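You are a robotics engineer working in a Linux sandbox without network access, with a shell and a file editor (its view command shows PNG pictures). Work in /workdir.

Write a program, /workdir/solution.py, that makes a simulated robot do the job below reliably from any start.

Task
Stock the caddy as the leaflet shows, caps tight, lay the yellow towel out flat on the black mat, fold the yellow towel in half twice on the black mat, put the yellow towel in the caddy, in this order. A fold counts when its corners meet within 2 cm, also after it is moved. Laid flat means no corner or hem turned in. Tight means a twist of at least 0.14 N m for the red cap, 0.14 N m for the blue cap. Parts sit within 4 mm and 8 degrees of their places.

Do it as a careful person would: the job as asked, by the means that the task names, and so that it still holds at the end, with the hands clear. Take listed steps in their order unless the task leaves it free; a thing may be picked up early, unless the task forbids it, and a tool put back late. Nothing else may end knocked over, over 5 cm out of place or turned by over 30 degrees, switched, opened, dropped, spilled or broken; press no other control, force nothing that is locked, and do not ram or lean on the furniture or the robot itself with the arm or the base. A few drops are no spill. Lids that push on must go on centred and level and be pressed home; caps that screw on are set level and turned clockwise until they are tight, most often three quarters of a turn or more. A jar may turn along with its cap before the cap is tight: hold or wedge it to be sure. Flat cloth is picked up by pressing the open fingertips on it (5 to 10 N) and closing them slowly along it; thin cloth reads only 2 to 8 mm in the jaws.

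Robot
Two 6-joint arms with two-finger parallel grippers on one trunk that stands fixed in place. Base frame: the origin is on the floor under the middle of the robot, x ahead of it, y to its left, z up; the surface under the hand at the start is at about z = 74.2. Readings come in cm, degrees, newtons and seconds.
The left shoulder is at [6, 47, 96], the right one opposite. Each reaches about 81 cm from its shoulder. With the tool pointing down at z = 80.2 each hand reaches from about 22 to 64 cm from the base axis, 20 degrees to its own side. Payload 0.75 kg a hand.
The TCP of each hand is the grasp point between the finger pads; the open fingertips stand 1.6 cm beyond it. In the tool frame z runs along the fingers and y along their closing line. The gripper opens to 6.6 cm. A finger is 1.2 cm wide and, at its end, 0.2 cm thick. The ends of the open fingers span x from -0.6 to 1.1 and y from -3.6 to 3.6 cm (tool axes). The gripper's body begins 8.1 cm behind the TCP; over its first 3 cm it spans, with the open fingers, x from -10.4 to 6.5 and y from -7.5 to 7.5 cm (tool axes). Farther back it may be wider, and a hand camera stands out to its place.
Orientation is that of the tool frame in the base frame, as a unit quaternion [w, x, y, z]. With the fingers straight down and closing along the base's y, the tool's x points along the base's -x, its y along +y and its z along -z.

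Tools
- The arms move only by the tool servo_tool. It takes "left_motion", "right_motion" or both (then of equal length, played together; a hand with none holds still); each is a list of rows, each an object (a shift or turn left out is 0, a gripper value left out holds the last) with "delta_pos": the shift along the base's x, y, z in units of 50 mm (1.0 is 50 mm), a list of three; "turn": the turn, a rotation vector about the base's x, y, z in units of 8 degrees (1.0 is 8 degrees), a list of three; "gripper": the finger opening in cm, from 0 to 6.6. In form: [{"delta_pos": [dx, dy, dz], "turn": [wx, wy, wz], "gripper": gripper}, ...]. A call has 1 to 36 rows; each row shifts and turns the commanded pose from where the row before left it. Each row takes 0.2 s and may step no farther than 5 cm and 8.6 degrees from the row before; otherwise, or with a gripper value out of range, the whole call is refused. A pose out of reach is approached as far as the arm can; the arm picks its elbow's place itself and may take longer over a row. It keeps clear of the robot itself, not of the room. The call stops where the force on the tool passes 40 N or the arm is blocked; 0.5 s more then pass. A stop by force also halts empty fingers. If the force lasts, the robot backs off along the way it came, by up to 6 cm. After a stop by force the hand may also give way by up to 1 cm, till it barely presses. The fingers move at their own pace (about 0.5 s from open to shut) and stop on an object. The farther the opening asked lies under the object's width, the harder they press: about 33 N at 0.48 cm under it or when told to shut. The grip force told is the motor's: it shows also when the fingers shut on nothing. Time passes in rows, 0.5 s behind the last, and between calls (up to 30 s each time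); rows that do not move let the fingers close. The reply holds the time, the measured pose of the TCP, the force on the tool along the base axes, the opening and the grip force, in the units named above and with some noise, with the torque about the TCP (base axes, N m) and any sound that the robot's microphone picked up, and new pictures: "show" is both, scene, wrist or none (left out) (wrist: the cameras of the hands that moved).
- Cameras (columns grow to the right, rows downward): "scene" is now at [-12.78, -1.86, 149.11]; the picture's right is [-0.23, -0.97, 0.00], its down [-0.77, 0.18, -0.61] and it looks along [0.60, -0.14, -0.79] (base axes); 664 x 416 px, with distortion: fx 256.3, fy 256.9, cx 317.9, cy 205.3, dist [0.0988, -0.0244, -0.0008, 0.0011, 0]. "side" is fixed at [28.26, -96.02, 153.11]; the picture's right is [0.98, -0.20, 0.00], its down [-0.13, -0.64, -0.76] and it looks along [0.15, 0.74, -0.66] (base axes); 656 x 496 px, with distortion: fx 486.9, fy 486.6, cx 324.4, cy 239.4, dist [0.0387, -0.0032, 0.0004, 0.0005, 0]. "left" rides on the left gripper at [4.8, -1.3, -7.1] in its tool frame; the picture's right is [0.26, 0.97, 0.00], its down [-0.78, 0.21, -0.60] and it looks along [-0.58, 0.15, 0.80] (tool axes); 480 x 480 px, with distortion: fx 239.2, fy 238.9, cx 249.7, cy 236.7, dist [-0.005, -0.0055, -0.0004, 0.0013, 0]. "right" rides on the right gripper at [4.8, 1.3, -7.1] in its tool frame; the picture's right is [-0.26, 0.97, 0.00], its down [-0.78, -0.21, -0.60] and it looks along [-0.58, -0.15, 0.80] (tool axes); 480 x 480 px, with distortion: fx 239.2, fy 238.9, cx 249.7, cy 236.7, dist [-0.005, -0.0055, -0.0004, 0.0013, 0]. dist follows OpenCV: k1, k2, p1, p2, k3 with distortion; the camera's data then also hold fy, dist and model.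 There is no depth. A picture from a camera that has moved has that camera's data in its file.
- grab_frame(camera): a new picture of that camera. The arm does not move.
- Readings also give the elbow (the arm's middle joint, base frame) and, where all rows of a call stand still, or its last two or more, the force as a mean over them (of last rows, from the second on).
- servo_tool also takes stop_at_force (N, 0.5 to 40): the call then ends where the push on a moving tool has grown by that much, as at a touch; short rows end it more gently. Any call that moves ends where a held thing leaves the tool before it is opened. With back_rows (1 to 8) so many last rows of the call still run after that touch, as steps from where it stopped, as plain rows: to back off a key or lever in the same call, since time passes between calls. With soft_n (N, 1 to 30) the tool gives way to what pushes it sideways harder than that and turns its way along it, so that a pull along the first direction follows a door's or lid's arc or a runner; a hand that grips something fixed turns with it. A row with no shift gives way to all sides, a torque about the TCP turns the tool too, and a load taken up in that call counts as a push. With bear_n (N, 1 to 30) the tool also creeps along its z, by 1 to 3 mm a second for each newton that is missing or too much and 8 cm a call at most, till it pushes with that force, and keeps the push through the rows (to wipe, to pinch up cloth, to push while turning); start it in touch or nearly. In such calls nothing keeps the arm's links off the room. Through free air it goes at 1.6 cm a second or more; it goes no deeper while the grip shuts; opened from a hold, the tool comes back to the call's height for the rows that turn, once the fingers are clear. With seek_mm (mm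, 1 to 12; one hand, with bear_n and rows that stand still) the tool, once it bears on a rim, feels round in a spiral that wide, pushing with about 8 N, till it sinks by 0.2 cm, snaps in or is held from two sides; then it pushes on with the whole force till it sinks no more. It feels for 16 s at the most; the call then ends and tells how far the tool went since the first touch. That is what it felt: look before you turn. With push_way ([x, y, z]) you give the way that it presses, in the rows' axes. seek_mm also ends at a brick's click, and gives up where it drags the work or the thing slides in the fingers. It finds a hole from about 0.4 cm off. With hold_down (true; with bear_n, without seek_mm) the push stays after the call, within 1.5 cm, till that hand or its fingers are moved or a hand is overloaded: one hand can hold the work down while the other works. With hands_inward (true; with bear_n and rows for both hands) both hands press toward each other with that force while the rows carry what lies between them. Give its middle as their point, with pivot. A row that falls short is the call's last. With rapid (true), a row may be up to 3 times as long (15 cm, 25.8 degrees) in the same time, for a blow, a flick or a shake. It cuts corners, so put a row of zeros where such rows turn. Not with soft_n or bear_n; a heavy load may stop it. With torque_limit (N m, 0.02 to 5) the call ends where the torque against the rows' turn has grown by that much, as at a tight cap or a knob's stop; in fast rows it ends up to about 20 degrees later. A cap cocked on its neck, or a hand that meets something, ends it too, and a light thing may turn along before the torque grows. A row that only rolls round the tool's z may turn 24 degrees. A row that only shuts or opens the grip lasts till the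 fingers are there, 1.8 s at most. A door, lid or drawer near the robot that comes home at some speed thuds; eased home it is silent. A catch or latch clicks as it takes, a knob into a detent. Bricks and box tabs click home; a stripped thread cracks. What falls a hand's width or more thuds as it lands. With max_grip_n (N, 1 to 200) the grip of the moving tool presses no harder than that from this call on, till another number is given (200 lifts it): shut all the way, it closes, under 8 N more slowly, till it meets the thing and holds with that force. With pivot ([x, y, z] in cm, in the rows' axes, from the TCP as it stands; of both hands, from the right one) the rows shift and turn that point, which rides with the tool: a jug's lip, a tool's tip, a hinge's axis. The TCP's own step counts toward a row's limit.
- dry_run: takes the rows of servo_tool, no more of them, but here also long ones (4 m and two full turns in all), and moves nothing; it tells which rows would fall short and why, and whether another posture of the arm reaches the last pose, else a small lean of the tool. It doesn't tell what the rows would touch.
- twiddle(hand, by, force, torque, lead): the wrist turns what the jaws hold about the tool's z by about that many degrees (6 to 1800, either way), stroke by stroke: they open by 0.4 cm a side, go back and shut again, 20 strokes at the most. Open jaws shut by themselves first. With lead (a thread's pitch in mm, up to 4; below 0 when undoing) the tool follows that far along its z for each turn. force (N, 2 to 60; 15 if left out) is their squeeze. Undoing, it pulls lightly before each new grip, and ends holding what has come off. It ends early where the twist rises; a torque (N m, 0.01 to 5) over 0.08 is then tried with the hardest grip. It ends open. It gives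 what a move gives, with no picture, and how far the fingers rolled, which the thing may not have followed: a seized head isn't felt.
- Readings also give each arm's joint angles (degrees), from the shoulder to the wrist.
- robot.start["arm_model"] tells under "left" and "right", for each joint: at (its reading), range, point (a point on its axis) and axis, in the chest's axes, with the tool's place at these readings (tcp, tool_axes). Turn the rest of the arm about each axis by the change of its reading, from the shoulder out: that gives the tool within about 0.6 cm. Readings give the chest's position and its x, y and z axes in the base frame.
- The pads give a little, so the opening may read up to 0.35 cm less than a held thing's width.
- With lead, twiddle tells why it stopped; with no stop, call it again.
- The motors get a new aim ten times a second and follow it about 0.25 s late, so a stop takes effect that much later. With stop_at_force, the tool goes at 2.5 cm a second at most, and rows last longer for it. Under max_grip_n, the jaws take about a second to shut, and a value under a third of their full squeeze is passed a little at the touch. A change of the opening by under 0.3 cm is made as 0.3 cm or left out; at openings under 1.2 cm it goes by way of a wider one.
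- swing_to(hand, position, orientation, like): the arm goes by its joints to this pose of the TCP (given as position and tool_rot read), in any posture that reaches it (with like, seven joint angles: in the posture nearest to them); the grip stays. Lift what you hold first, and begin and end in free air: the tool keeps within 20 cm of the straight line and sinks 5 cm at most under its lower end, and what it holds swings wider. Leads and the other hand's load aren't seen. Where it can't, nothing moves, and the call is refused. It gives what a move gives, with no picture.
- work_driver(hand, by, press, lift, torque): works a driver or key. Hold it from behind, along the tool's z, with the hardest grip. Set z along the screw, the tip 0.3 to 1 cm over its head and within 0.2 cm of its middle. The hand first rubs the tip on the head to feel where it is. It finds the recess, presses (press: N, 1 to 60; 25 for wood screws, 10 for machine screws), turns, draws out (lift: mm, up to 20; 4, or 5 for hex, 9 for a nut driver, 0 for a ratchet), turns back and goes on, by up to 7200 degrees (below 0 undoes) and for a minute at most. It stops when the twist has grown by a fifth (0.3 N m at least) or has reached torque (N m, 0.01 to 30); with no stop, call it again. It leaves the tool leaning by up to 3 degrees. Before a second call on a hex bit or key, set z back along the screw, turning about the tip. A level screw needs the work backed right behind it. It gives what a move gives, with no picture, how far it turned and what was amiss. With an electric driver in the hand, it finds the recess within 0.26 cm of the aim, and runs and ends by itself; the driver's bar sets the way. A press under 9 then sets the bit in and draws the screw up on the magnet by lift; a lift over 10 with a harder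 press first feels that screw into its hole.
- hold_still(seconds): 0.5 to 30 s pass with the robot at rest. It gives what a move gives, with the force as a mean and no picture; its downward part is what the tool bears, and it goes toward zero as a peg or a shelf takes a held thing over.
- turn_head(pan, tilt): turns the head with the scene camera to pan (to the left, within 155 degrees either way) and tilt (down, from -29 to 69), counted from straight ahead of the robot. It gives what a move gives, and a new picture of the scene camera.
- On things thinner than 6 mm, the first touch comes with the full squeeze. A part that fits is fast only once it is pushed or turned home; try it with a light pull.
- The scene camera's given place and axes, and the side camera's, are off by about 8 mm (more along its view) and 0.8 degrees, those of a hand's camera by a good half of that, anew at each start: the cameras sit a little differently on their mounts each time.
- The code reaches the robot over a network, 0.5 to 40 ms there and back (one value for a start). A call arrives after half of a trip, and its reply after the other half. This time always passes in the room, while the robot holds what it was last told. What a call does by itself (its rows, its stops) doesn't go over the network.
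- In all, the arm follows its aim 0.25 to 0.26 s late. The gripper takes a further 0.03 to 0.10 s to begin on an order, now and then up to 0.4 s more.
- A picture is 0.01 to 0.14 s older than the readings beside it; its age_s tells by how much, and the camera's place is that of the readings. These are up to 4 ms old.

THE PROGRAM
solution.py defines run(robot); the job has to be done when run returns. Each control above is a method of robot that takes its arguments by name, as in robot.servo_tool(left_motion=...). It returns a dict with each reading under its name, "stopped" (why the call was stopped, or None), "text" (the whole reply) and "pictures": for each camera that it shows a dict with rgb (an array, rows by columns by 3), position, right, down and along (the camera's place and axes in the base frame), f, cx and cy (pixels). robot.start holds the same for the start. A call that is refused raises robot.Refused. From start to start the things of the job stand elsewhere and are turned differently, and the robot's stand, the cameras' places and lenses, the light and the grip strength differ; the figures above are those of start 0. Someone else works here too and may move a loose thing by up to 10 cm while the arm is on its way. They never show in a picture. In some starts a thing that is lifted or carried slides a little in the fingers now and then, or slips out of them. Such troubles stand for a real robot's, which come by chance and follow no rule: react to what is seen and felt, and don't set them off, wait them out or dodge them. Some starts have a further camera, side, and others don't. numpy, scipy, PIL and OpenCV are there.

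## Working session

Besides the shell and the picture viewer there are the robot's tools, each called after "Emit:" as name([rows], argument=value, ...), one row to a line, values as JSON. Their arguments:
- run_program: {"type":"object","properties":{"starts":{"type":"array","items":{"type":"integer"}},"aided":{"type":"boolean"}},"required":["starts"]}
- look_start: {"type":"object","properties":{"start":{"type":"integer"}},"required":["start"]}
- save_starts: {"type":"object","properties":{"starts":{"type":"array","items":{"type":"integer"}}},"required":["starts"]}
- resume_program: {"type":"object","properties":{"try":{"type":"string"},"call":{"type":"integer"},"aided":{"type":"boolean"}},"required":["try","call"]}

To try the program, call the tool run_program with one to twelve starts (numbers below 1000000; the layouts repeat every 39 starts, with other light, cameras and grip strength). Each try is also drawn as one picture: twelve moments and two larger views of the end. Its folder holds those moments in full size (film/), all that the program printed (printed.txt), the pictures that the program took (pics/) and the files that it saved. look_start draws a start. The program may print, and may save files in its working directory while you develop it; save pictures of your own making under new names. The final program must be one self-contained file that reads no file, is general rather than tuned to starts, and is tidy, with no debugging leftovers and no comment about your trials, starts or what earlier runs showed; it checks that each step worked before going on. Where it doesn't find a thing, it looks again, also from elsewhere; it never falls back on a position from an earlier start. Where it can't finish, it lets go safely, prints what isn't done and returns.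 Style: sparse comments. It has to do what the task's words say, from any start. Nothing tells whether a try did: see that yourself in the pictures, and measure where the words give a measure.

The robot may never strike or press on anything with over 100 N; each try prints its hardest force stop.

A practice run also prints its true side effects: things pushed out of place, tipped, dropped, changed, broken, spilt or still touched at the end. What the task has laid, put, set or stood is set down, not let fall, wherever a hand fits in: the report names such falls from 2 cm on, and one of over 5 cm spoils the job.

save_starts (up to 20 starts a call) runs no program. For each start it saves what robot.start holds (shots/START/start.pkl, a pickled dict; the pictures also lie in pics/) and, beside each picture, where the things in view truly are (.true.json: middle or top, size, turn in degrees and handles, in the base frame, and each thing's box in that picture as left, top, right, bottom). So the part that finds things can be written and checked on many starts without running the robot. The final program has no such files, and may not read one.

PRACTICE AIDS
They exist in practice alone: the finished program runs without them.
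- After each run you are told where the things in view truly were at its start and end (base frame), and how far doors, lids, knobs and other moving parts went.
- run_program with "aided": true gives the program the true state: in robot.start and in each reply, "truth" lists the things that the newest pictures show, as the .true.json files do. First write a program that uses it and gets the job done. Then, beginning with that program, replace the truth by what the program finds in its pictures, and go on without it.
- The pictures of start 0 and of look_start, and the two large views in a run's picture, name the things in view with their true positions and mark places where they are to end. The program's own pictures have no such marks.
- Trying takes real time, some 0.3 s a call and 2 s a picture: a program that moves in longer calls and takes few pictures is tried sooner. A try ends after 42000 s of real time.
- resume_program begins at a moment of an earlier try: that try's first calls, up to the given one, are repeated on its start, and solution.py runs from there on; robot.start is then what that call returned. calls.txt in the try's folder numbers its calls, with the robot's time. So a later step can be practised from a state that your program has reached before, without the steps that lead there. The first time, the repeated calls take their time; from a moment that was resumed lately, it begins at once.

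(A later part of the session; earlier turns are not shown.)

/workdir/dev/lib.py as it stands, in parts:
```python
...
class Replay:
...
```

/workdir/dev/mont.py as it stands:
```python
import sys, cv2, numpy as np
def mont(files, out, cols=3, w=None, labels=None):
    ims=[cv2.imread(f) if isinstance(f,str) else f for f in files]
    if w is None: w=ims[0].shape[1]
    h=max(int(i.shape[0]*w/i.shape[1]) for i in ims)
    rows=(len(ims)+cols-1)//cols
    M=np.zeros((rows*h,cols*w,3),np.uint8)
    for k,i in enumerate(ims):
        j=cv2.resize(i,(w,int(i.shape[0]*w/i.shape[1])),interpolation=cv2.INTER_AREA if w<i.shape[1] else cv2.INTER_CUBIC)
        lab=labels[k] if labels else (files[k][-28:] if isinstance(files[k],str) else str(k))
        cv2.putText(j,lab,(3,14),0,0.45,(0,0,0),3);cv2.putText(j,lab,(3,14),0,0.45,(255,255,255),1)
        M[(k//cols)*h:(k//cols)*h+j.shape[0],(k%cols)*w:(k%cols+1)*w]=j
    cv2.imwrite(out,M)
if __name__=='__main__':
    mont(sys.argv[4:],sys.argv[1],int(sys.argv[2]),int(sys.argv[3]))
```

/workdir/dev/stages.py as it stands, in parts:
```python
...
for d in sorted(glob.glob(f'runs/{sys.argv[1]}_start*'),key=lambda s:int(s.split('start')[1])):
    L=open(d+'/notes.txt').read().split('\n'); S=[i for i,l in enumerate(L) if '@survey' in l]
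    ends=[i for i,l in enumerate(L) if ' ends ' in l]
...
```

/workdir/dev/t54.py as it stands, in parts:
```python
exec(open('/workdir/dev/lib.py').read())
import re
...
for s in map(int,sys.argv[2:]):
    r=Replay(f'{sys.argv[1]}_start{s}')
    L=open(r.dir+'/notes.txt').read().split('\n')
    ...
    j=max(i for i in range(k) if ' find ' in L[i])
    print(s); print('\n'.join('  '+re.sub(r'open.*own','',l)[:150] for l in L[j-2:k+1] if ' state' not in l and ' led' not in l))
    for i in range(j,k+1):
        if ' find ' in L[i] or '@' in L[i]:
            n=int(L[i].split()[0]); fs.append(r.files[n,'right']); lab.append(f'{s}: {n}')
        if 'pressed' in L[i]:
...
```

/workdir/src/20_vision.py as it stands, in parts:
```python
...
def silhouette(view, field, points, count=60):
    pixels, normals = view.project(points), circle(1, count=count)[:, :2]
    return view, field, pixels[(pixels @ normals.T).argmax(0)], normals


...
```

View /workdir/v/a.png

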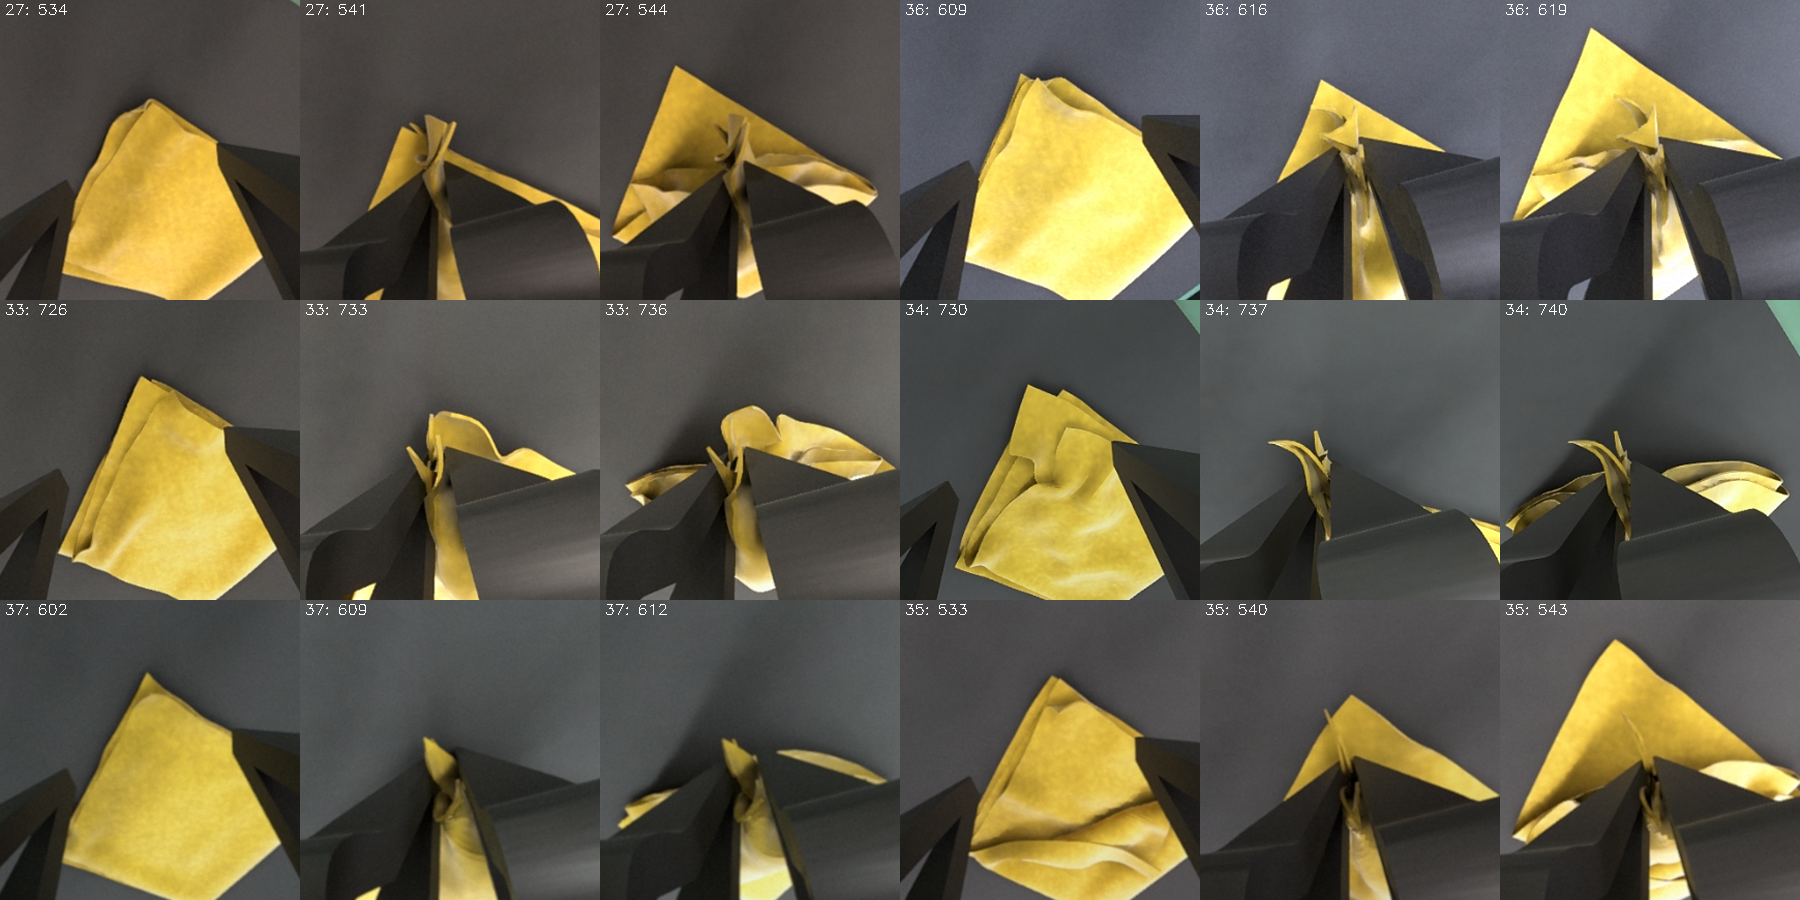

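```bash
cd /workdir
cat > dev/t55.py <<'E'
exec(open('/workdir/dev/lib.py').read())
import re
fs=[];lab=[]
for s in map(int,sys.argv[2:]):
    r=Replay(f'{sys.argv[1]}_start{s}')
    L=open(r.dir+'/notes.txt').read().split('\n')
    k=[i for i,l in enumerate(L) if '@peeled' in l][-1]
    print(s)
    for l in L[k:]:
        if '@' in l:
            print('  '+re.sub(r'open.*own','',l)[:150]); n=int(l.split()[0])
            if any(t in l for t in('@down','@freed','@bay')): fs.append(r.files[n,'right']); lab.append(f'{s}: {n}')
ims=[]
for f,l in zip(fs,lab):
    im=cv2.resize(cv2.imread(f)[20:340,90:410],(400,400),interpolation=cv2.INTER_CUBIC); cv2.putText(im,l,(4,14),0,.5,(255,255,255),1); ims.append(im)
cv2.imwrite('v/a.png',np.vstack([np.hstack(ims[i:i+3]) for i in range(0,len(ims),3)]))
E
python3 dev/t55.py 041 37 34 33
```

```text
37
  612 @peeled 0.00  [[48.9,-18.9,81.2],[47.2,-18.6,83.0],[48.3,-18.7,80.1],[48.6,-18.8,81.1]]
  615 @hang   [[32.3,-37.7,97.9],[30.6,-37.4,99.3],[31.8,-37.5,96.5],[32.0,-37.5,97.5]]
  619 @down right  [[45.3,-51.2,76.6],[43.6,-50.8,78.1],[44.8,-50.9,75.2],[45.0,-51.0,76.2]]
  622 @freed right  [[45.7,-50.8,74.7],[45.4,-50.9,76.8],[45.8,-49.4,74.6],[45.8,-49.7,75.1]]
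  624 @bay right  [[45.7,-50.8,74.7],[45.4,-50.9,76.8],[45.8,-49.4,74.6],[45.8,-49.7,75.1]]
  626 @survey 167.62  [[45.7,-50.8,74.7],[45.4,-50.9,76.8],[45.8,-49.4,74.6],[45.8,-49.7,75.1]]
34
  740 @peeled 0.00  [[49.3,-22.5,80.2],[47.9,-21.5,81.5],[50.4,-21.4,81.0],[48.9,-22.7,81.5]]
  743 @hang   [[31.9,-38.4,96.1],[30.6,-37.2,97.4],[33.1,-37.6,96.9],[31.3,-38.6,97.4]]
  747 @down right  [[45.0,-51.5,75.0],[43.8,-50.3,76.3],[46.2,-50.7,75.9],[44.5,-51.7,76.3]]
  750 @freed right  [[44.8,-51.5,74.5],[44.3,-50.9,76.0],[46.8,-51.2,74.6],[44.9,-52.0,75.5]]
  752 @bay right  [[44.8,-51.5,74.5],[44.3,-50.9,76.0],[46.8,-51.2,74.6],[44.9,-52.0,75.5]]
  754 @survey 175.69  [[44.8,-51.5,74.5],[44.3,-50.9,76.0],[46.8,-51.2,74.6],[44.9,-52.0,75.5]]
33
  736 @peeled 0.17  [[48.9,-20.1,81.4],[49.2,-19.5,82.4],[48.5,-20.1,82.2],[48.1,-20.5,79.3]]
  739 @hang   [[31.8,-38.8,97.5],[32.1,-38.2,98.6],[31.4,-38.7,98.4],[31.2,-38.9,95.8]]
  743 @down right  [[45.2,-51.8,76.5],[45.4,-51.2,77.6],[44.8,-51.8,77.3],[41.0,-50.8,74.8]]
  746 @freed right  [[45.1,-52.7,76.4],[45.7,-52.1,77.1],[44.8,-52.5,77.5],[40.7,-50.8,74.5]]
  748 @bay right  [[45.1,-52.7,76.4],[45.7,-52.1,77.1],[44.8,-52.5,77.5],[40.7,-50.8,74.5]]
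  750 @survey 176.06  [[45.1,-52.7,76.4],[45.7,-52.1,77.1],[44.8,-52.5,77.5],[40.7,-50.8,74.5]]
```

View /workdir/v/a.png

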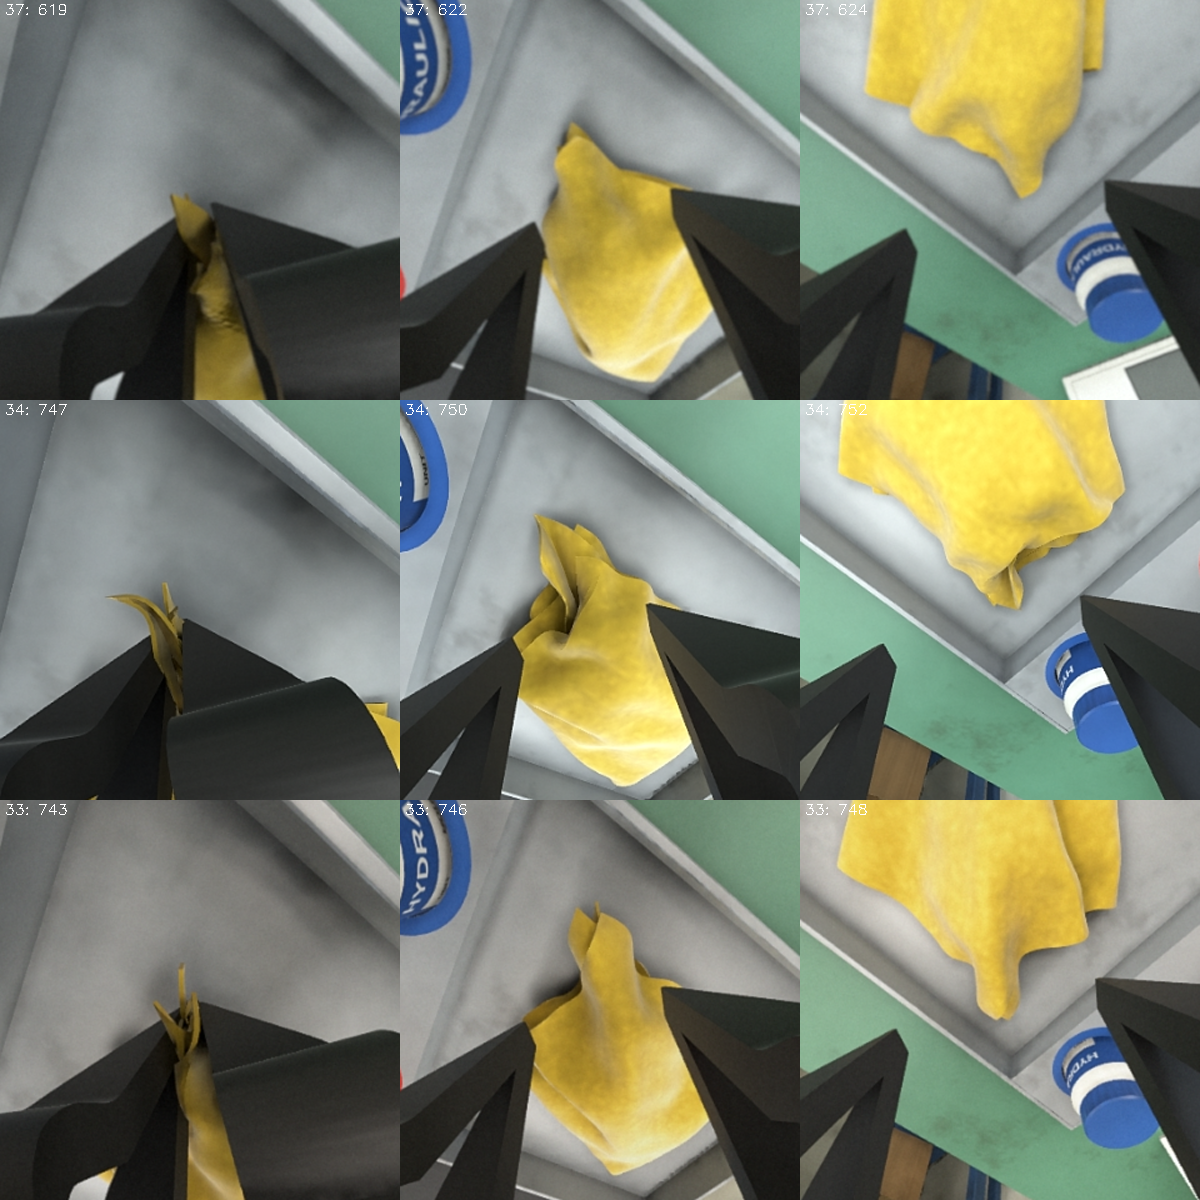

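```bash
cd /workdir && wc -l src/* && cat src/50_cloth.py
```

```text
  132 src/10_base.py
  308 src/20_vision.py
  241 src/30_rig.py
  314 src/40_parts.py
  615 src/50_cloth.py
   30 src/90_main.py
 1640 total
# ---------------------------------------------------------------- the towel

TOWEL = 32.0
CLOTH = MAT_TOP + 0.2
NIPPED, CLOSEST = 0.06, 23.0
STEPS = {1: 0.12, 2: 0.45}
TABLETOP = Chart((16, -72), (76, 58), 0.25)


class Shape:
    """The towel's outline, seen from above."""

    def __init__(self, chart, contour):
        self.cell = chart.cell
        self.rim = np.column_stack([chart.low + contour[:, 0, ::-1] * chart.cell, np.full(len(contour), CLOTH)])
        self.inside = chart.xy[cv2.drawContours(np.zeros(chart.xy.shape[:2], np.uint8), [contour], 0, 1, -1) > 0]
        self.area, self.middle = len(self.inside) * chart.cell ** 2, at_height(self.inside.mean(0), CLOTH)

    def around(self, point, radius=3.5):
        """The bearing into the cloth from a point of its rim, and the angle that it fills there."""
        near = self.inside[np.linalg.norm(self.inside - point[:2], axis=1) < radius]
        return bearing(near.mean(0) - point[:2]), 360 * len(near) * self.cell ** 2 / (math.pi * radius ** 2)

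    def entry(self, point, way):
        """Where the line through `point` along the bearing `way` enters the cloth."""
        offsets = self.rim - point
        aside = abs(offsets @ heading(way + 90))
        depths = offsets[aside < aside.min() + 0.6] @ heading(way)
        return point + np.median(depths[depths < depths.min() + 1.5]) * heading(way)

    def squared(self, point, way, back=3.0):
        """Where the two edges cross that meet near `point`; a corner itself may be curled."""
        for side in (1, -1, 1):
            along, across = way + 45 * side, way - 45 * side
            point = point + (self.entry(point + back * heading(across), along) - point) @ heading(along) * heading(along)
        return point

    def centred(self, point, way):
        """A tip, shifted sideways to the middle of the cloth just behind it."""
        offsets = (self.inside - point[:2]) @ np.array([heading(way)[:2], heading(way + 90)[:2]]).T
        behind = offsets[(abs(offsets[:, 0] - 2) < 0.8) & (abs(offsets[:, 1]) < 5), 1]
        return point + behind.sum() / max(len(behind), 1) * heading(way + 90)

    def tip(self, way, near=None, within=4.0):
        """The point of the rim that lies farthest back against the bearing `way`."""
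        depth = self.rim @ heading(way)
        if near is not None:
            depth = depth + 3 * np.maximum(np.linalg.norm(self.rim - near, axis=1) - within, 0)
        return self.rim[depth.argmin()]

    def corners(self):
        """Near right, far right, far left and near left, and the bearing of the sides that run ahead."""
        ahead = wrap(cv2.minAreaRect(self.rim[:, :2].astype(np.float32))[2], 90)
        return [self.tip(ahead + 45 + 90 * k) for k in range(4)], ahead

    def stray(self, corners):
        """How far the rim strays from the quadrilateral."""
        polygon = np.array(corners, np.float32)[:, :2].copy()
        return max(abs(cv2.pointPolygonTest(polygon, (float(x), float(y)), True)) for x, y, _ in self.rim)


def spot_towel(view, chart=TABLETOP):
    hue = chart.lay(view, view.share["yellow"], CLOTH) > 0.5
    if hue.sum() * chart.cell ** 2 < 3:
        return None
    paint = chart.lay(view, view.field["yellow"], CLOTH)
    mask = (hue & (paint > 0.3 * np.median(paint[hue]))).astype(np.uint8)
    return Shape(chart, max(cv2.findContours(mask, cv2.RETR_EXTERNAL, cv2.CHAIN_APPROX_NONE)[0], key=cv2.contourArea))


class Hold:
    """A pinch at a point of the rim: at a "tip", a "square" corner or an "edge". `way` leads from there into the cloth.

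    The inner finger stands `depth` in along the bearing `into`; the outer one pushes the rim up against it."""

    def __init__(self, point, way, kind="tip", into=None, depth=2.8, aside=0.0, yaw=None, layers=1, lean=6):
        self.point, self.way, self.kind, self.lean = point, way, kind, lean
        self.into = way if into is None else into
        self.yaw = self.into + 90 if yaw is None else yaw
        self.grip, self.opening, self.step = depth * heading(self.into) + aside, depth + 0.9, STEPS[layers]

    def deepen(self):
        self.grip, self.opening, self.step = self.grip + 0.6 * heading(self.into), self.opening + 0.8, self.step + 0.12

    def dip(self, opening):
        """The tilt that has the outer finger on the mat while the inner one stands on the layers."""
        return min(math.degrees(self.step / opening), 12)

    def middle(self):
        return self.point + self.grip - self.opening / 2 * heading(self.into)

    def standing(self, arm):
        return arm.standing(at_height(self.middle(), MAT_TOP), self.yaw, self.lean, self.into, self.dip(self.opening))

    def pose(self, arm):
        pose = self.standing(arm)[0]
        if pose is None:
            raise Failure(f"the {arm.name} hand can't reach the towel")
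        return pose

    def find(self, view, within=3.5):
        shape = spot_towel(view, Chart(self.point - within - 6, self.point + within + 6, 0.1))
        if shape is None:
            raise Failure("the towel is not where it was")
        point = shape.entry(self.point, self.way) if self.kind == "edge" else shape.tip(self.way, self.point, within)
        if self.kind == "square":
            point = min(shape.squared(point, self.way), point, key=lambda one: span(one, point) > 2)
        if self.kind == "bunch":
            point = shape.centred(point, self.way)
        if span(point, self.point) > within + 2:
            raise Failure("the towel is not where it was")
        note("find", self.kind, point, point - self.point, wrap(shape.around(point)[0] - self.way), shape.around(point)[1])  #dbg
        self.point = point


class Tuck(Hold):
    """A pinch that closes across the way into the cloth, and gathers all layers into a ridge."""

    def __init__(self, point, way, kind, depth, opening, lean=6):
        super().__init__(point, way, kind, depth=depth, yaw=way, lean=lean)
        self.opening = opening

    def deepen(self):
        self.grip, self.opening = self.grip + 0.5 * heading(self.way), min(self.opening + 0.8, WIDE_OPEN)

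    def dip(self, opening):
        return 0

    def middle(self):
        return self.point + self.grip


class Stroke(namedtuple("Stroke", "corner way distance")):
    """One finger holds the cloth `distance` behind a corner; the other wipes the corner out along the bearing `way`."""

    def pose(self, arm):
        point = at_height(self.corner - self.distance * heading(self.way), MAT_TOP)
        pose, cost = arm.standing(point, self.way - 90 * arm.side, into=self.way, dip=1.5)
        return pose if cost < 45 else None


def fingertips(arm):
    return arm.pose.at(TIP)


class Folder:
    def __init__(self, rig, mat):
        self.rig, self.mat = rig, mat
        self.near = mat.p[0] - MAT_SIZE[0] / 2
        self.held, self.slants, self.tried = {}, {}, []

    def holding(self, arm, point, turn):
        return arm.facing(point, 0, turn, TIP, self.slants.get(arm, 0 * UP))

    def survey(self):
        shape = self.rig.search(spot_towel, "towel")
        report("survey", shape)  #dbg
        return shape

    def glance(self):
        shape = spot_towel(self.rig.overview())
        if shape is None:
            raise Failure("the towel is not in sight")
        report("glance", shape)  #dbg
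        return shape

    def sweep(self, ways, dips, width, force, steps):
        """Bears down and takes the jaws to `width`, while the finger on the side that `ways` points to stands still."""
        rig, left = self.rig, steps
        while left > 0:
            rows = {}
            for arm, way in ways.items():
                side = arm.pose.R[:, 1] * np.sign(arm.pose.R[:, 1] @ heading(way))
                roll = np.cross(side, UP) * np.clip(dips[arm] - math.degrees(side[2]), -8, 8) / steps
                side = at_height(side, 0)
                widths = np.linspace(arm.width, max(width, 1.3), left + 1).tolist() + [0.0] * (width == 0)
                shift, out = side * (arm.width - width) / 2, heading(arm.outward(arm.read.p))
                slack = at_height(arm.read.p - arm.aim.p + 0.15 * unit(shift) + 0.4 * out * np.clip(2 * unit(shift) @ out, -1, 1), 0)
                rows[arm] = [{"delta_pos": (slack / 5).tolist()}, {"delta_pos": [0, 0, 0]}] + [
                    {"delta_pos": (side * (before - after) / 10).tolist(), "turn": (roll / 8 * (after > 0)).tolist(), "gripper": after}
                    for before, after in zip(widths, widths[1:])] + [{"gripper": width}]
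                arm.aim = arm.aim.nudged(np.r_[slack + shift, left * roll])
            was = {arm: fingertips(arm) + arm.width / 2 * heading(way) for arm, way in ways.items()}  #dbg
            reply = rig.play(rows, bear_n=force, push_way=DOWN, max_grip_n=200)
            note("sweep", *(arm.width for arm in ways), "anchor slid", *(fingertips(arm) + arm.width / 2 * heading(way) - was[arm] for arm, way in ways.items()), (reply["stopped"] or "")[:60])  #dbg
            left = left - 1 if reply["stopped"] and any(abs(arm.width - width) > 0.9 for arm in ways) else 0

    def gather(self, arms):
        for _ in range(3):
            if self.rig.jaws(arms, 0, 0, bear_n=7, push_way=DOWN, max_grip_n=200)["stopped"] is None:
                return

    def touch(self, goals, force):
        self.rig.steer({arm: goal.raised(3) for arm, goal in goals.items()}, step=2.0)
        self.rig.descend(goals, 1.4, 0.5)
        self.rig.press(goals, force, 4)
        note("pressed", *(arm.pose.to(goal)[:3] for arm, goal in goals.items()), *(fingertips(arm) for arm in goals))  #dbg

    def pinch(self, holds):
        rig, missing = self.rig, dict(holds)
        self.slants = {arm: slant for arm, slant in self.slants.items() if arm in self.held}
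        for _ in range(3):
            rig.travel({arm: hold.pose(arm).raised(7) for arm, hold in missing.items()}, 88, grip=WIDE_OPEN)
            for arm, hold in missing.items():
                hold.find(rig.look(arm))
            rig.play({arm: [{"gripper": hold.opening}] for arm, hold in missing.items()})
            self.touch({arm: hold.pose(arm) for arm, hold in missing.items()}, 7)
            grips = {arm: hold.grip + at_height(fingertips(arm) - hold.middle(), 0) for arm, hold in missing.items()}
            if any(isinstance(hold, Tuck) for hold in missing.values()):
                self.gather(missing)
            else:
                self.sweep({arm: hold.into for arm, hold in missing.items()}, {arm: hold.dip(2.0) for arm, hold in missing.items()}, 0, 6, 3)
            for arm in missing: snap(rig, arm, "shut")  #dbg
            lifted = {arm: [arm.pose.raised(3)] for arm in missing}
            for _ in range(2):
                with suppress(Failure):
                    rig.move(lifted, step=0.8)
                    break
            for arm, hold in list(missing.items()):
                note("grip", grips[arm], arm.width, LOG[-1]["reply"][arm.name + "_finger_force"])  #dbg
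                if NIPPED < arm.width < 1.4:
                    missing.pop(arm).grip = grips[arm]
                    self.held[arm] = fingertips(arm), wrap(bearing(arm.pose.R[:, 1]) - 90 - arm.outward(hold.point))
                else:
                    hold.deepen()
            if not missing:
                return
        raise Failure("the towel doesn't come into the fingers")

    def iron(self, strokes):
        goals = {arm: stroke.pose(arm) for arm, stroke in strokes.items()}
        self.rig.travel({arm: goal.raised(5) for arm, goal in goals.items()}, 82, grip=0)
        self.touch(goals, 2)
        for arm in goals: snap(self.rig, arm, "anchored")  #dbg
        self.sweep({arm: stroke.way + 180 for arm, stroke in strokes.items()}, dict.fromkeys(goals, -1.5), WIDE_OPEN, 2, 7)
        for arm in goals: snap(self.rig, arm, "swept")  #dbg
        self.rig.move({arm: [arm.pose.raised(7)] for arm in goals}, step=2.0)
        for arm in goals: snap(self.rig, arm, "ironed")  #dbg

    def lead(self, ways, step=3.0):
        """Leads the fingertips that hold the towel along straight legs, given as (point, yaw)."""
        paths = {arm: [] for arm in ways}
        for stops in zip(*ways.values()):
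            excess = sum(heading(arm.outward(point)) * max(norm(point - arm.shoulder) - FULL_REACH, 0)
                         for arm, (point, _) in zip(ways, stops))
            stops = [(point - excess, yaw) for point, yaw in stops]
            turns = {arm: self.held[arm][1] if yaw is None else np.clip(wrap(yaw - arm.outward(point)), -150, 150)
                     for arm, (point, yaw) in zip(ways, stops)}
            count = max(1, *(math.ceil(max(norm(point - self.held[arm][0]) / step, abs(turns[arm] - self.held[arm][1]) / 40))
                             for arm, (point, _) in zip(ways, stops)))
            for arm, (point, _) in zip(ways, stops):
                (start, was), turn = self.held[arm], turns[arm]
                paths[arm] += [self.holding(arm, start + (point - start) * k, was + (turn - was) * k)
                               for k in np.arange(1, count + 1) / count]
                self.held[arm] = point, turn
        self.rig.move(paths, step=4.9)
        note("led", *(fingertips(arm) for arm in ways), *(arm.width for arm in self.held))  #dbg
        if not all(NIPPED < arm.width < 1.4 for arm in self.held):
            raise Failure("the towel is not in the fingers")

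    def release(self, *arms, at=None, rise=0.4, lift=7.0, opening=2.2):
        rig = self.rig
        goals = {arm: self.holding(arm, at_height((at or {}).get(arm, self.held[arm][0]), MAT_TOP + rise), self.held[arm][1])
                 for arm in arms}
        rig.descend(goals, 0.8, 0.0)
        if at:
            rig.settle(goals, 0.3, 2)
        for arm in arms: snap(rig, arm, "down")  #dbg
        rig.jaws(arms, opening)
        note("open", *(fingertips(arm) - goal.at(TIP) for arm, goal in goals.items()))  #dbg
        for arm in arms:
            del self.held[arm]
        self.guide({arm: goal.at(TIP) + lift * UP for arm, goal in goals.items()})
        for arm in arms: snap(rig, arm, "freed")  #dbg

    def guide(self, points):
        """Takes empty fingertips to these points and keeps the way that they face."""
        self.rig.steer({arm: self.holding(arm, point, wrap(bearing(arm.pose.R[:, 1]) - 90 - arm.outward(point)))
                        for arm, point in points.items()}, step=2.0)

    def drop(self):
        """After a failure: whatever is still held is lowered onto the table and let go."""
        self.held = {arm: (fingertips(arm), turn) for arm, (_, turn) in self.held.items() if arm.width > NIPPED}
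        with suppress(Failure):
            if any(point[2] > CLOTH + 9 for point, _ in self.held.values()):
                middle = np.mean([point for point, _ in self.held.values()], 0)
< truncated lines 295-373 >
...      self.hang(start, 0, TOWEL - 1, body)
        self.lay(start, 0, TOWEL - 1, min(6, 35 - start[0]))
        self.release(*self.rig.arms, rise=0.9, lift=5)

    def lay_out(self, body, y):
        """Lays the towel toward the robot."""
        start = vec(min(self.near + TOWEL + 10.5, 69.5), y, CLOTH)
        self.hang(start, 180, TOWEL - 1, body)
        self.release(*self.rig.arms, at=self.lay(start, 180, TOWEL - 1, 6), rise=0.8, lift=5)

    def first_hold(self, shape):
        options = []
        for point in shape.rim[::4]:
            way, angle = shape.around(point)
            arm = min(self.rig.arms, key=lambda one: span(point, one.shoulder))
            cost = angle + 6 * max(span(point, arm.shoulder) - 58, 0) + 60 * sum(span(point, other) < 3 for other in self.tried)
            options.append((cost - 4 * span(point, shape.middle), len(options), arm, point, way))
        arm, point, way = min(options)[2:]
        self.tried.append(point)
        return arm, Tuck(point, way, "tip", 2.2, 4.4)

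    def spread(self, shape):
        """Gets two neighbouring corners into the hands, and lays the towel open by them."""
        rig = self.rig
        arm, hold = self.first_hold(shape)
        for swaps in range(4):
            other = rig.arms[arm is rig.left]
            self.pinch({arm: hold})
            shape, tail = self.trail(arm, hold)
            if swaps and norm(fingertips(arm) - tail) > 42 - 3 * swaps:
                break
            self.lead({arm: [(vec(self.near + 14, 26 * arm.side, CLOTH + 2), None)]})
            self.release(arm)
            rig.park(arm)
            way = shape.around(tail)[0]
            arm, hold = other, Hold(tail, way, yaw=way + 90 * other.side)
        else:
            raise Failure("no corner of the towel is found")
        self.pinch({other: self.beside(other, shape, tail)})
        start, way = vec(self.near + 5, 7 * other.side, CLOTH), -12 * other.side
        self.hang(start, way, 0.8 * TOWEL, shape.middle, square=False)
        self.lay(start, way, 0.8 * TOWEL, 4)
        self.release(other)
        rig.park(other)
        shape = self.glance()
        corner = shape.tip(way)
        note("second", corner, *shape.around(corner), norm(corner - fingertips(arm)))  #dbg
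        if not CLOSEST < norm(corner - fingertips(arm)) < TOWEL + 5:
            raise Failure("the towel doesn't open")
        way = shape.around(corner)[0]
        self.pinch({other: Hold(corner, way, yaw=way - 90 * other.side)})
        self.lay_away(shape.middle)

    def hems(self, corners, ahead, yaws):
        return {arm: Hold(corner, ahead - 45 * arm.side, "square", ahead, 2.2, 1.2 * heading(ahead - 90 * arm.side), ahead + yaw)
                for arm, corner, yaw in zip(self.rig.arms, (corners[3], corners[0]), yaws)}

    def on_mat(self, corners):
        return all((abs(self.mat.local(corner)[:2]) < vec(*MAT_SIZE) / 2 + 0.4).all() for corner in corners)

    def inspect(self, corners):
        """For each hand's (corner, bearing into the cloth): where the corner belongs, and the cloth's nearest point."""
        self.rig.travel({arm: arm.facing(corner + 3 * heading(way), 0, 30 * arm.side, vec(1, 0, 15))
                         for arm, (corner, way) in corners.items()}, 88, grip=WIDE_OPEN)
        found = {}
        for arm, (corner, way) in corners.items():
            shape = spot_towel(self.rig.look(arm), Chart(corner - 13, corner + 13, 0.1))
            if shape is None:
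                raise Failure("the towel is not where it was")
            ideal = shape.squared(corner, way, 5.5)
            nearest = shape.rim[np.linalg.norm(shape.rim - ideal, axis=1).argmin()]
            found[arm] = ideal, nearest if (nearest - ideal) @ heading(way) > 0 else ideal
            note("inspect", arm.name, ideal, span(*found[arm]), shape.around(shape.tip(way, ideal), 2.5)[1], towel())  #dbg
        return found

    def tidy(self, corners, ahead):
        """Wipes out the corners that are turned in; gives by how much the far ones and the near ones still are."""
        worst = []
        for pair in ((2, 1), (3, 0)):
            ways = {arm: ahead + 45 + 90 * k for arm, k in zip(self.rig.arms, pair)}
            found, strokes = self.inspect({arm: (corners[k], ways[arm]) for arm, k in zip(ways, pair)}), {}
            for arm, (ideal, nearest) in found.items():
                gap, way = span(ideal, nearest), ways[arm] + 180
                stroke = Stroke(ideal, way + np.clip(wrap(bearing(ideal - nearest) - way), -20, 20), max(2 * gap + 1.2, 3.5))
                if 0.8 < gap < 4 and stroke.pose(arm):
                    strokes[arm] = stroke
            if strokes:
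                self.iron(strokes)
                found.update(self.inspect({arm: (stroke.corner, ways[arm]) for arm, stroke in strokes.items()}))
            worst.append(max(span(*points) for points in found.values()))
        return worst

    def state(self):
        shape = self.survey()
        corners, ahead = shape.corners()
        sides = vec(*(span(corners[k - 1], corners[k]) for k in range(4)))
        note("state", shape.area, ahead, sides, shape.stray(corners), self.on_mat(corners), clock(), *(corner[:2] for corner in corners))  #dbg
        return shape, corners, ahead, sides

    def flatten(self):
        """Gives the corners and the bearing of the towel, once it lies flat on the mat."""
        lays, y = 0, np.clip(-8, self.mat.p[1] - 3, self.mat.p[1] + 3)
        for rounds_left in range(OPT["rounds"], -1, -1):
            try:
                shape, corners, ahead, sides = self.state()
                far = near = 0
                opened = min(sides) > TOWEL - 6 and shape.area > 0.92 * TOWEL ** 2 and shape.stray(corners) < 3
                if opened:
                    far, near = self.tidy(corners, ahead)
                    shape, corners, ahead, sides = self.state()
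                smooth = min(sides) > TOWEL - 2 and shape.stray(corners) < 1.6 and shape.area > 1.03 * TOWEL ** 2
                note("judged", opened, smooth, far, near)  #dbg
                if opened and clock() > OPT["late"]: smooth, far, near = True, 0, 0; note("LATE")  #dbg
                if opened and smooth and max(far, near) < 1 and self.on_mat(corners) and abs(ahead) < 12:
                    return corners, ahead
                if not rounds_left:
                    break
                if clock() > OPT["late"] + 150: break  #dbg
                holds = self.hems(corners, ahead, (-90, 90))
                reached = all(hold.standing(arm)[1] < 60 for arm, hold in holds.items())
                lays += 1
                if sides[0] < CLOSEST + 1 or shape.area < 0.7 * TOWEL ** 2 or not reached or lays > (7 if opened else 3):
                    lays = 0
                    self.spread(shape)
                elif near > 1.2 or (max(far, near) > 1 and self.on_mat(corners)) or sides[0] < TOWEL - 3:
                    self.pinch({arm: Hold(hold.point, hold.way, yaw=hold.way - 90 * arm.side, depth=2.4) for arm, hold in holds.items()})
                    self.lay_away(shape.middle)
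                else:
                    self.pinch(holds)
                    self.lay_out(shape.middle, y)
            except Failure as failure:
                note("FAIL", failure)  #dbg
                self.drop()
        raise Failure("the towel doesn't come to lie flat")

    def folded(self, sizes):
        """Gives the corners and the bearing of the towel, if it lies on the mat as a rectangle of these sides."""
        shape, corners, ahead, sides = self.state()
        if abs(sides - np.tile(sizes, 2)).max() > 4.5 or shape.stray(corners) > 3.2 or not self.on_mat(corners):
            raise Failure("the fold is not even")
        return corners, ahead

    def drape(self, holds, angle, line):
        """Hangs the towel and turns it by `angle`, draws its lower half onto the mat with the hem at `line`,
        and brings the held edge back onto that hem. So the held corners need not turn over."""
        middle, turn, ways, marks = sum(hold.point for hold in holds.values()) / 2, rot(0, 0, angle), {}, {}
        for arm, hold in holds.items():
            was, ahead = heading(hold.into), heading(hold.into + angle)
            depth = hold.grip @ was
            length, offset = TOWEL + 1.4 - depth, hold.point + hold.grip - depth * was - middle
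            start, end = middle + 14 * was, line - 7 * ahead
            legs = [(-7, length + 3)] * 3 + [(-6, length - 0.5), (3, length - 3), (11, length - 6.5), (22, 16.5),
                                             (20, 12), (15, 12), (7.5, 6)]
            ways[arm] = [(middle + offset + 6 * was + 14 * UP, hold.yaw)]
            ways[arm] += [(start + (end - start) * k + rot(0, 0, k * angle) @ offset + (length + 3) * UP, hold.yaw + k * angle)
                          for k in (0, 0.25, 0.5, 0.75)]
            ways[arm] += [(line + turn @ offset + by * ahead + height * UP, hold.yaw + angle) for by, height in legs]
            marks[arm] = Hold(line + vec(0.8, -2.6, 0) + turn @ (hold.point - middle), hold.way + angle, "square")
        self.lead({arm: stops[:8] for arm, stops in ways.items()}, 3.0)
        snap(self.rig, None, "hang")  #dbg
        self.lead({arm: stops[8:13] for arm, stops in ways.items()}, 2.0)
        snap(self.rig, None, "drawn")  #dbg
        self.lead({arm: stops[13:] for arm, stops in ways.items()}, 2.0)
        snap(self.rig, None, "over")  #dbg
        for arm, mark in marks.items():
            mark.find(self.rig.look(arm), 4.5)
        one, other = (mark.point for mark in marks.values())
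        first, second = (hold.point for hold in holds.values())
        turn = rot(0, 0, bearing(one - other) - bearing(first - second))
        ends = {arm: (one + other) / 2 + turn @ (hold.point + hold.grip - 0.3 * heading(hold.into) - middle) for arm, hold in holds.items()}
        note("ends", *ends.values())  #dbg
        self.lead({arm: [(at_height(end, CLOTH + 2.2), ways[arm][-1][1])] for arm, end in ends.items()}, 1.5)
        self.release(*holds, at=ends, rise=0.9, lift=5.0)
        return marks.values()

    def fold_once(self, corners, ahead):
        """Leaves a strip that runs ahead, with the corners on its right."""
        holds = self.hems(corners, ahead, (-90, -90))
        self.pinch(holds)
        line = vec(max(self.near + 18, 46), min(self.mat.p[1] + 4.3, -17), CLOTH)
        near, far = self.drape(holds, 90 - ahead, line)
        self.rig.park(self.rig.left)
        self.iron({self.rig.right: Stroke(far.point - vec(0.8, 0, 0), -75, 4.2)})
        self.iron({self.rig.right: Stroke(near.point + vec(0.8, 0, 0), -105, 4.2)})

    def fold_again(self, corners, ahead):
        """Takes the near end of the strip over onto the far one. The hands work close together, so they lean apart."""
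        rig, (left, right) = self.rig, self.rig.arms
        along, across = heading(ahead), heading(ahead + 90)
        holds = {right: Hold(corners[0], ahead + 45, "square", ahead, 3.3, 2.6 * across, ahead + 90, 2),
                 left: Hold(corners[3], ahead - 45, "tip", ahead, 2.4, -1.0 * across, ahead - 90, 2, 33)}
        self.pinch({right: holds[right]})
        self.lead({right: [(at_height(self.held[right][0], CLOTH + 4), None)]})
        snap(self.rig, right, "lifted")  #dbg
        self.slants[right] = 34 * across
        self.lead({right: [(at_height(self.held[right][0], CLOTH + 3), ahead + 90)]})
        rig.steer({right: self.holding(right, *self.held[right])})
        snap(self.rig, right, "leant")  #dbg
        self.pinch({left: holds[left]})
        self.slants[left] = -self.slants[right]
        apart = max((holds[left].point + holds[left].grip - self.held[right][0]) @ across - 1, 10.0)
        draw = (max(self.near + 5, 33) - np.mean(corners, 0)[0]) * along
        mark, spine = Hold(corners[1] + draw, ahead + 135, "square"), np.mean(corners, 0) + draw
        start = at_height(self.held[right][0] + ((spine - self.held[right][0]) @ along) * along, CLOTH)

        def over(point):
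            return {left: [(point + apart * across, ahead - 90)], right: [(point, ahead + 90)]}

        for by, height in ((-10.5, 10.5), (-5, 12), (1, 12), (TOWEL / 2 - 6.5, 5.5)):
            self.lead(over(start + by * along + height * UP), 2.0)
            if height < 11: snap(self.rig, None, "over")  #dbg
        mark.find(rig.look(right))
        grip = holds[right].grip
        inset = (grip @ across + 0.2) * across - (grip @ along + 0.1) * along
        note("end", mark.point, grip, inset, apart)  #dbg
        self.lead(over(mark.point + inset + 3.5 * UP), 1.5)
        self.release(left, rise=1.6, lift=5.0)
        self.guide({left: fingertips(left) + vec(0, 10, 4)})
        rig.park(left)
        self.slants = {}
        self.lead({right: [(mark.point + inset + 3 * UP, ahead + 90)]}, 1.5)
        self.release(right, at={right: mark.point + inset}, rise=1.3, lift=5.0)
        self.iron({right: Stroke(mark.point + 0.8 * across, ahead - 20, 4.6)})

    def left_behind(self, arm):
        """How much cloth lies on the mat on the outer side of a lifted tuck."""
        view, tip = self.rig.look(arm), fingertips(arm)
        view.hide(arm.pose.at(list(product((-1, 4.5), (-0.7, 0.7), (0, 2)))), 0)
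        chart = Chart(tip - 9, tip + 9, 0.1)
        outside = (chart.xy - tip[:2]) @ arm.pose.R[:2, 0] > 0
        return chart.lay(view, view.share["yellow"], CLOTH)[outside].sum() * chart.cell ** 2

    def stow(self, corners, ahead, bay):
        """Carries the towel by all four corners at once, and lays it down along a diagonal of the bay."""
        arm, way, length = self.rig.right, ahead + 135, 20.0
        self.pinch({arm: Tuck(corners[1], way, "bunch", 2.6, WIDE_OPEN, -3)})
        start, slope = self.held[arm][0], bay.R @ heading(-45)
        yaw = arm.outward(start) + self.held[arm][1] + wrap(bearing(-slope) - way)
        self.lead({arm: [(at_height(start + 1.5 * heading(way), CLOTH + 8), None)]}, 2.0)
        note("@peeled", self.left_behind(arm), towel())  #dbg
        self.lead({arm: [(at_height(start + 7 * heading(way), CLOTH + length + 7), None), (bay.p - 10.5 * slope + (length + 7) * UP, yaw)]
                   + [(bay.p - 10.5 * slope + (length + 2) * UP, yaw)] * 2}, 2.0)
        snap(self.rig, None, "hang")  #dbg
        self.lead({arm: [(bay.p + by * slope + height * UP, yaw)
                         for by, height in ((-9.5, length), (-3, length - 2.5), (3, length - 7), (7, 6), (8, 2.5))]}, 1.5)
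        self.release(arm, rise=0.8, opening=4.5)
        self.rig.travel({arm: arm.facing(bay.p + 6 * slope, 0, 30 * arm.side, vec(1, 0, 15))}, 88, grip=WIDE_OPEN); snap(self.rig, arm, "bay")  #dbg
        shape = self.survey()
        note("stowed", shape.area, bay.local(shape.middle), abs(bay.local(shape.rim)[:, :2]).max())  #dbg
        if abs(bay.local(shape.middle)[:2]).max() > 5 or shape.area < 0.14 * TOWEL ** 2:
            raise Failure("the towel doesn't lie in the caddy")
```

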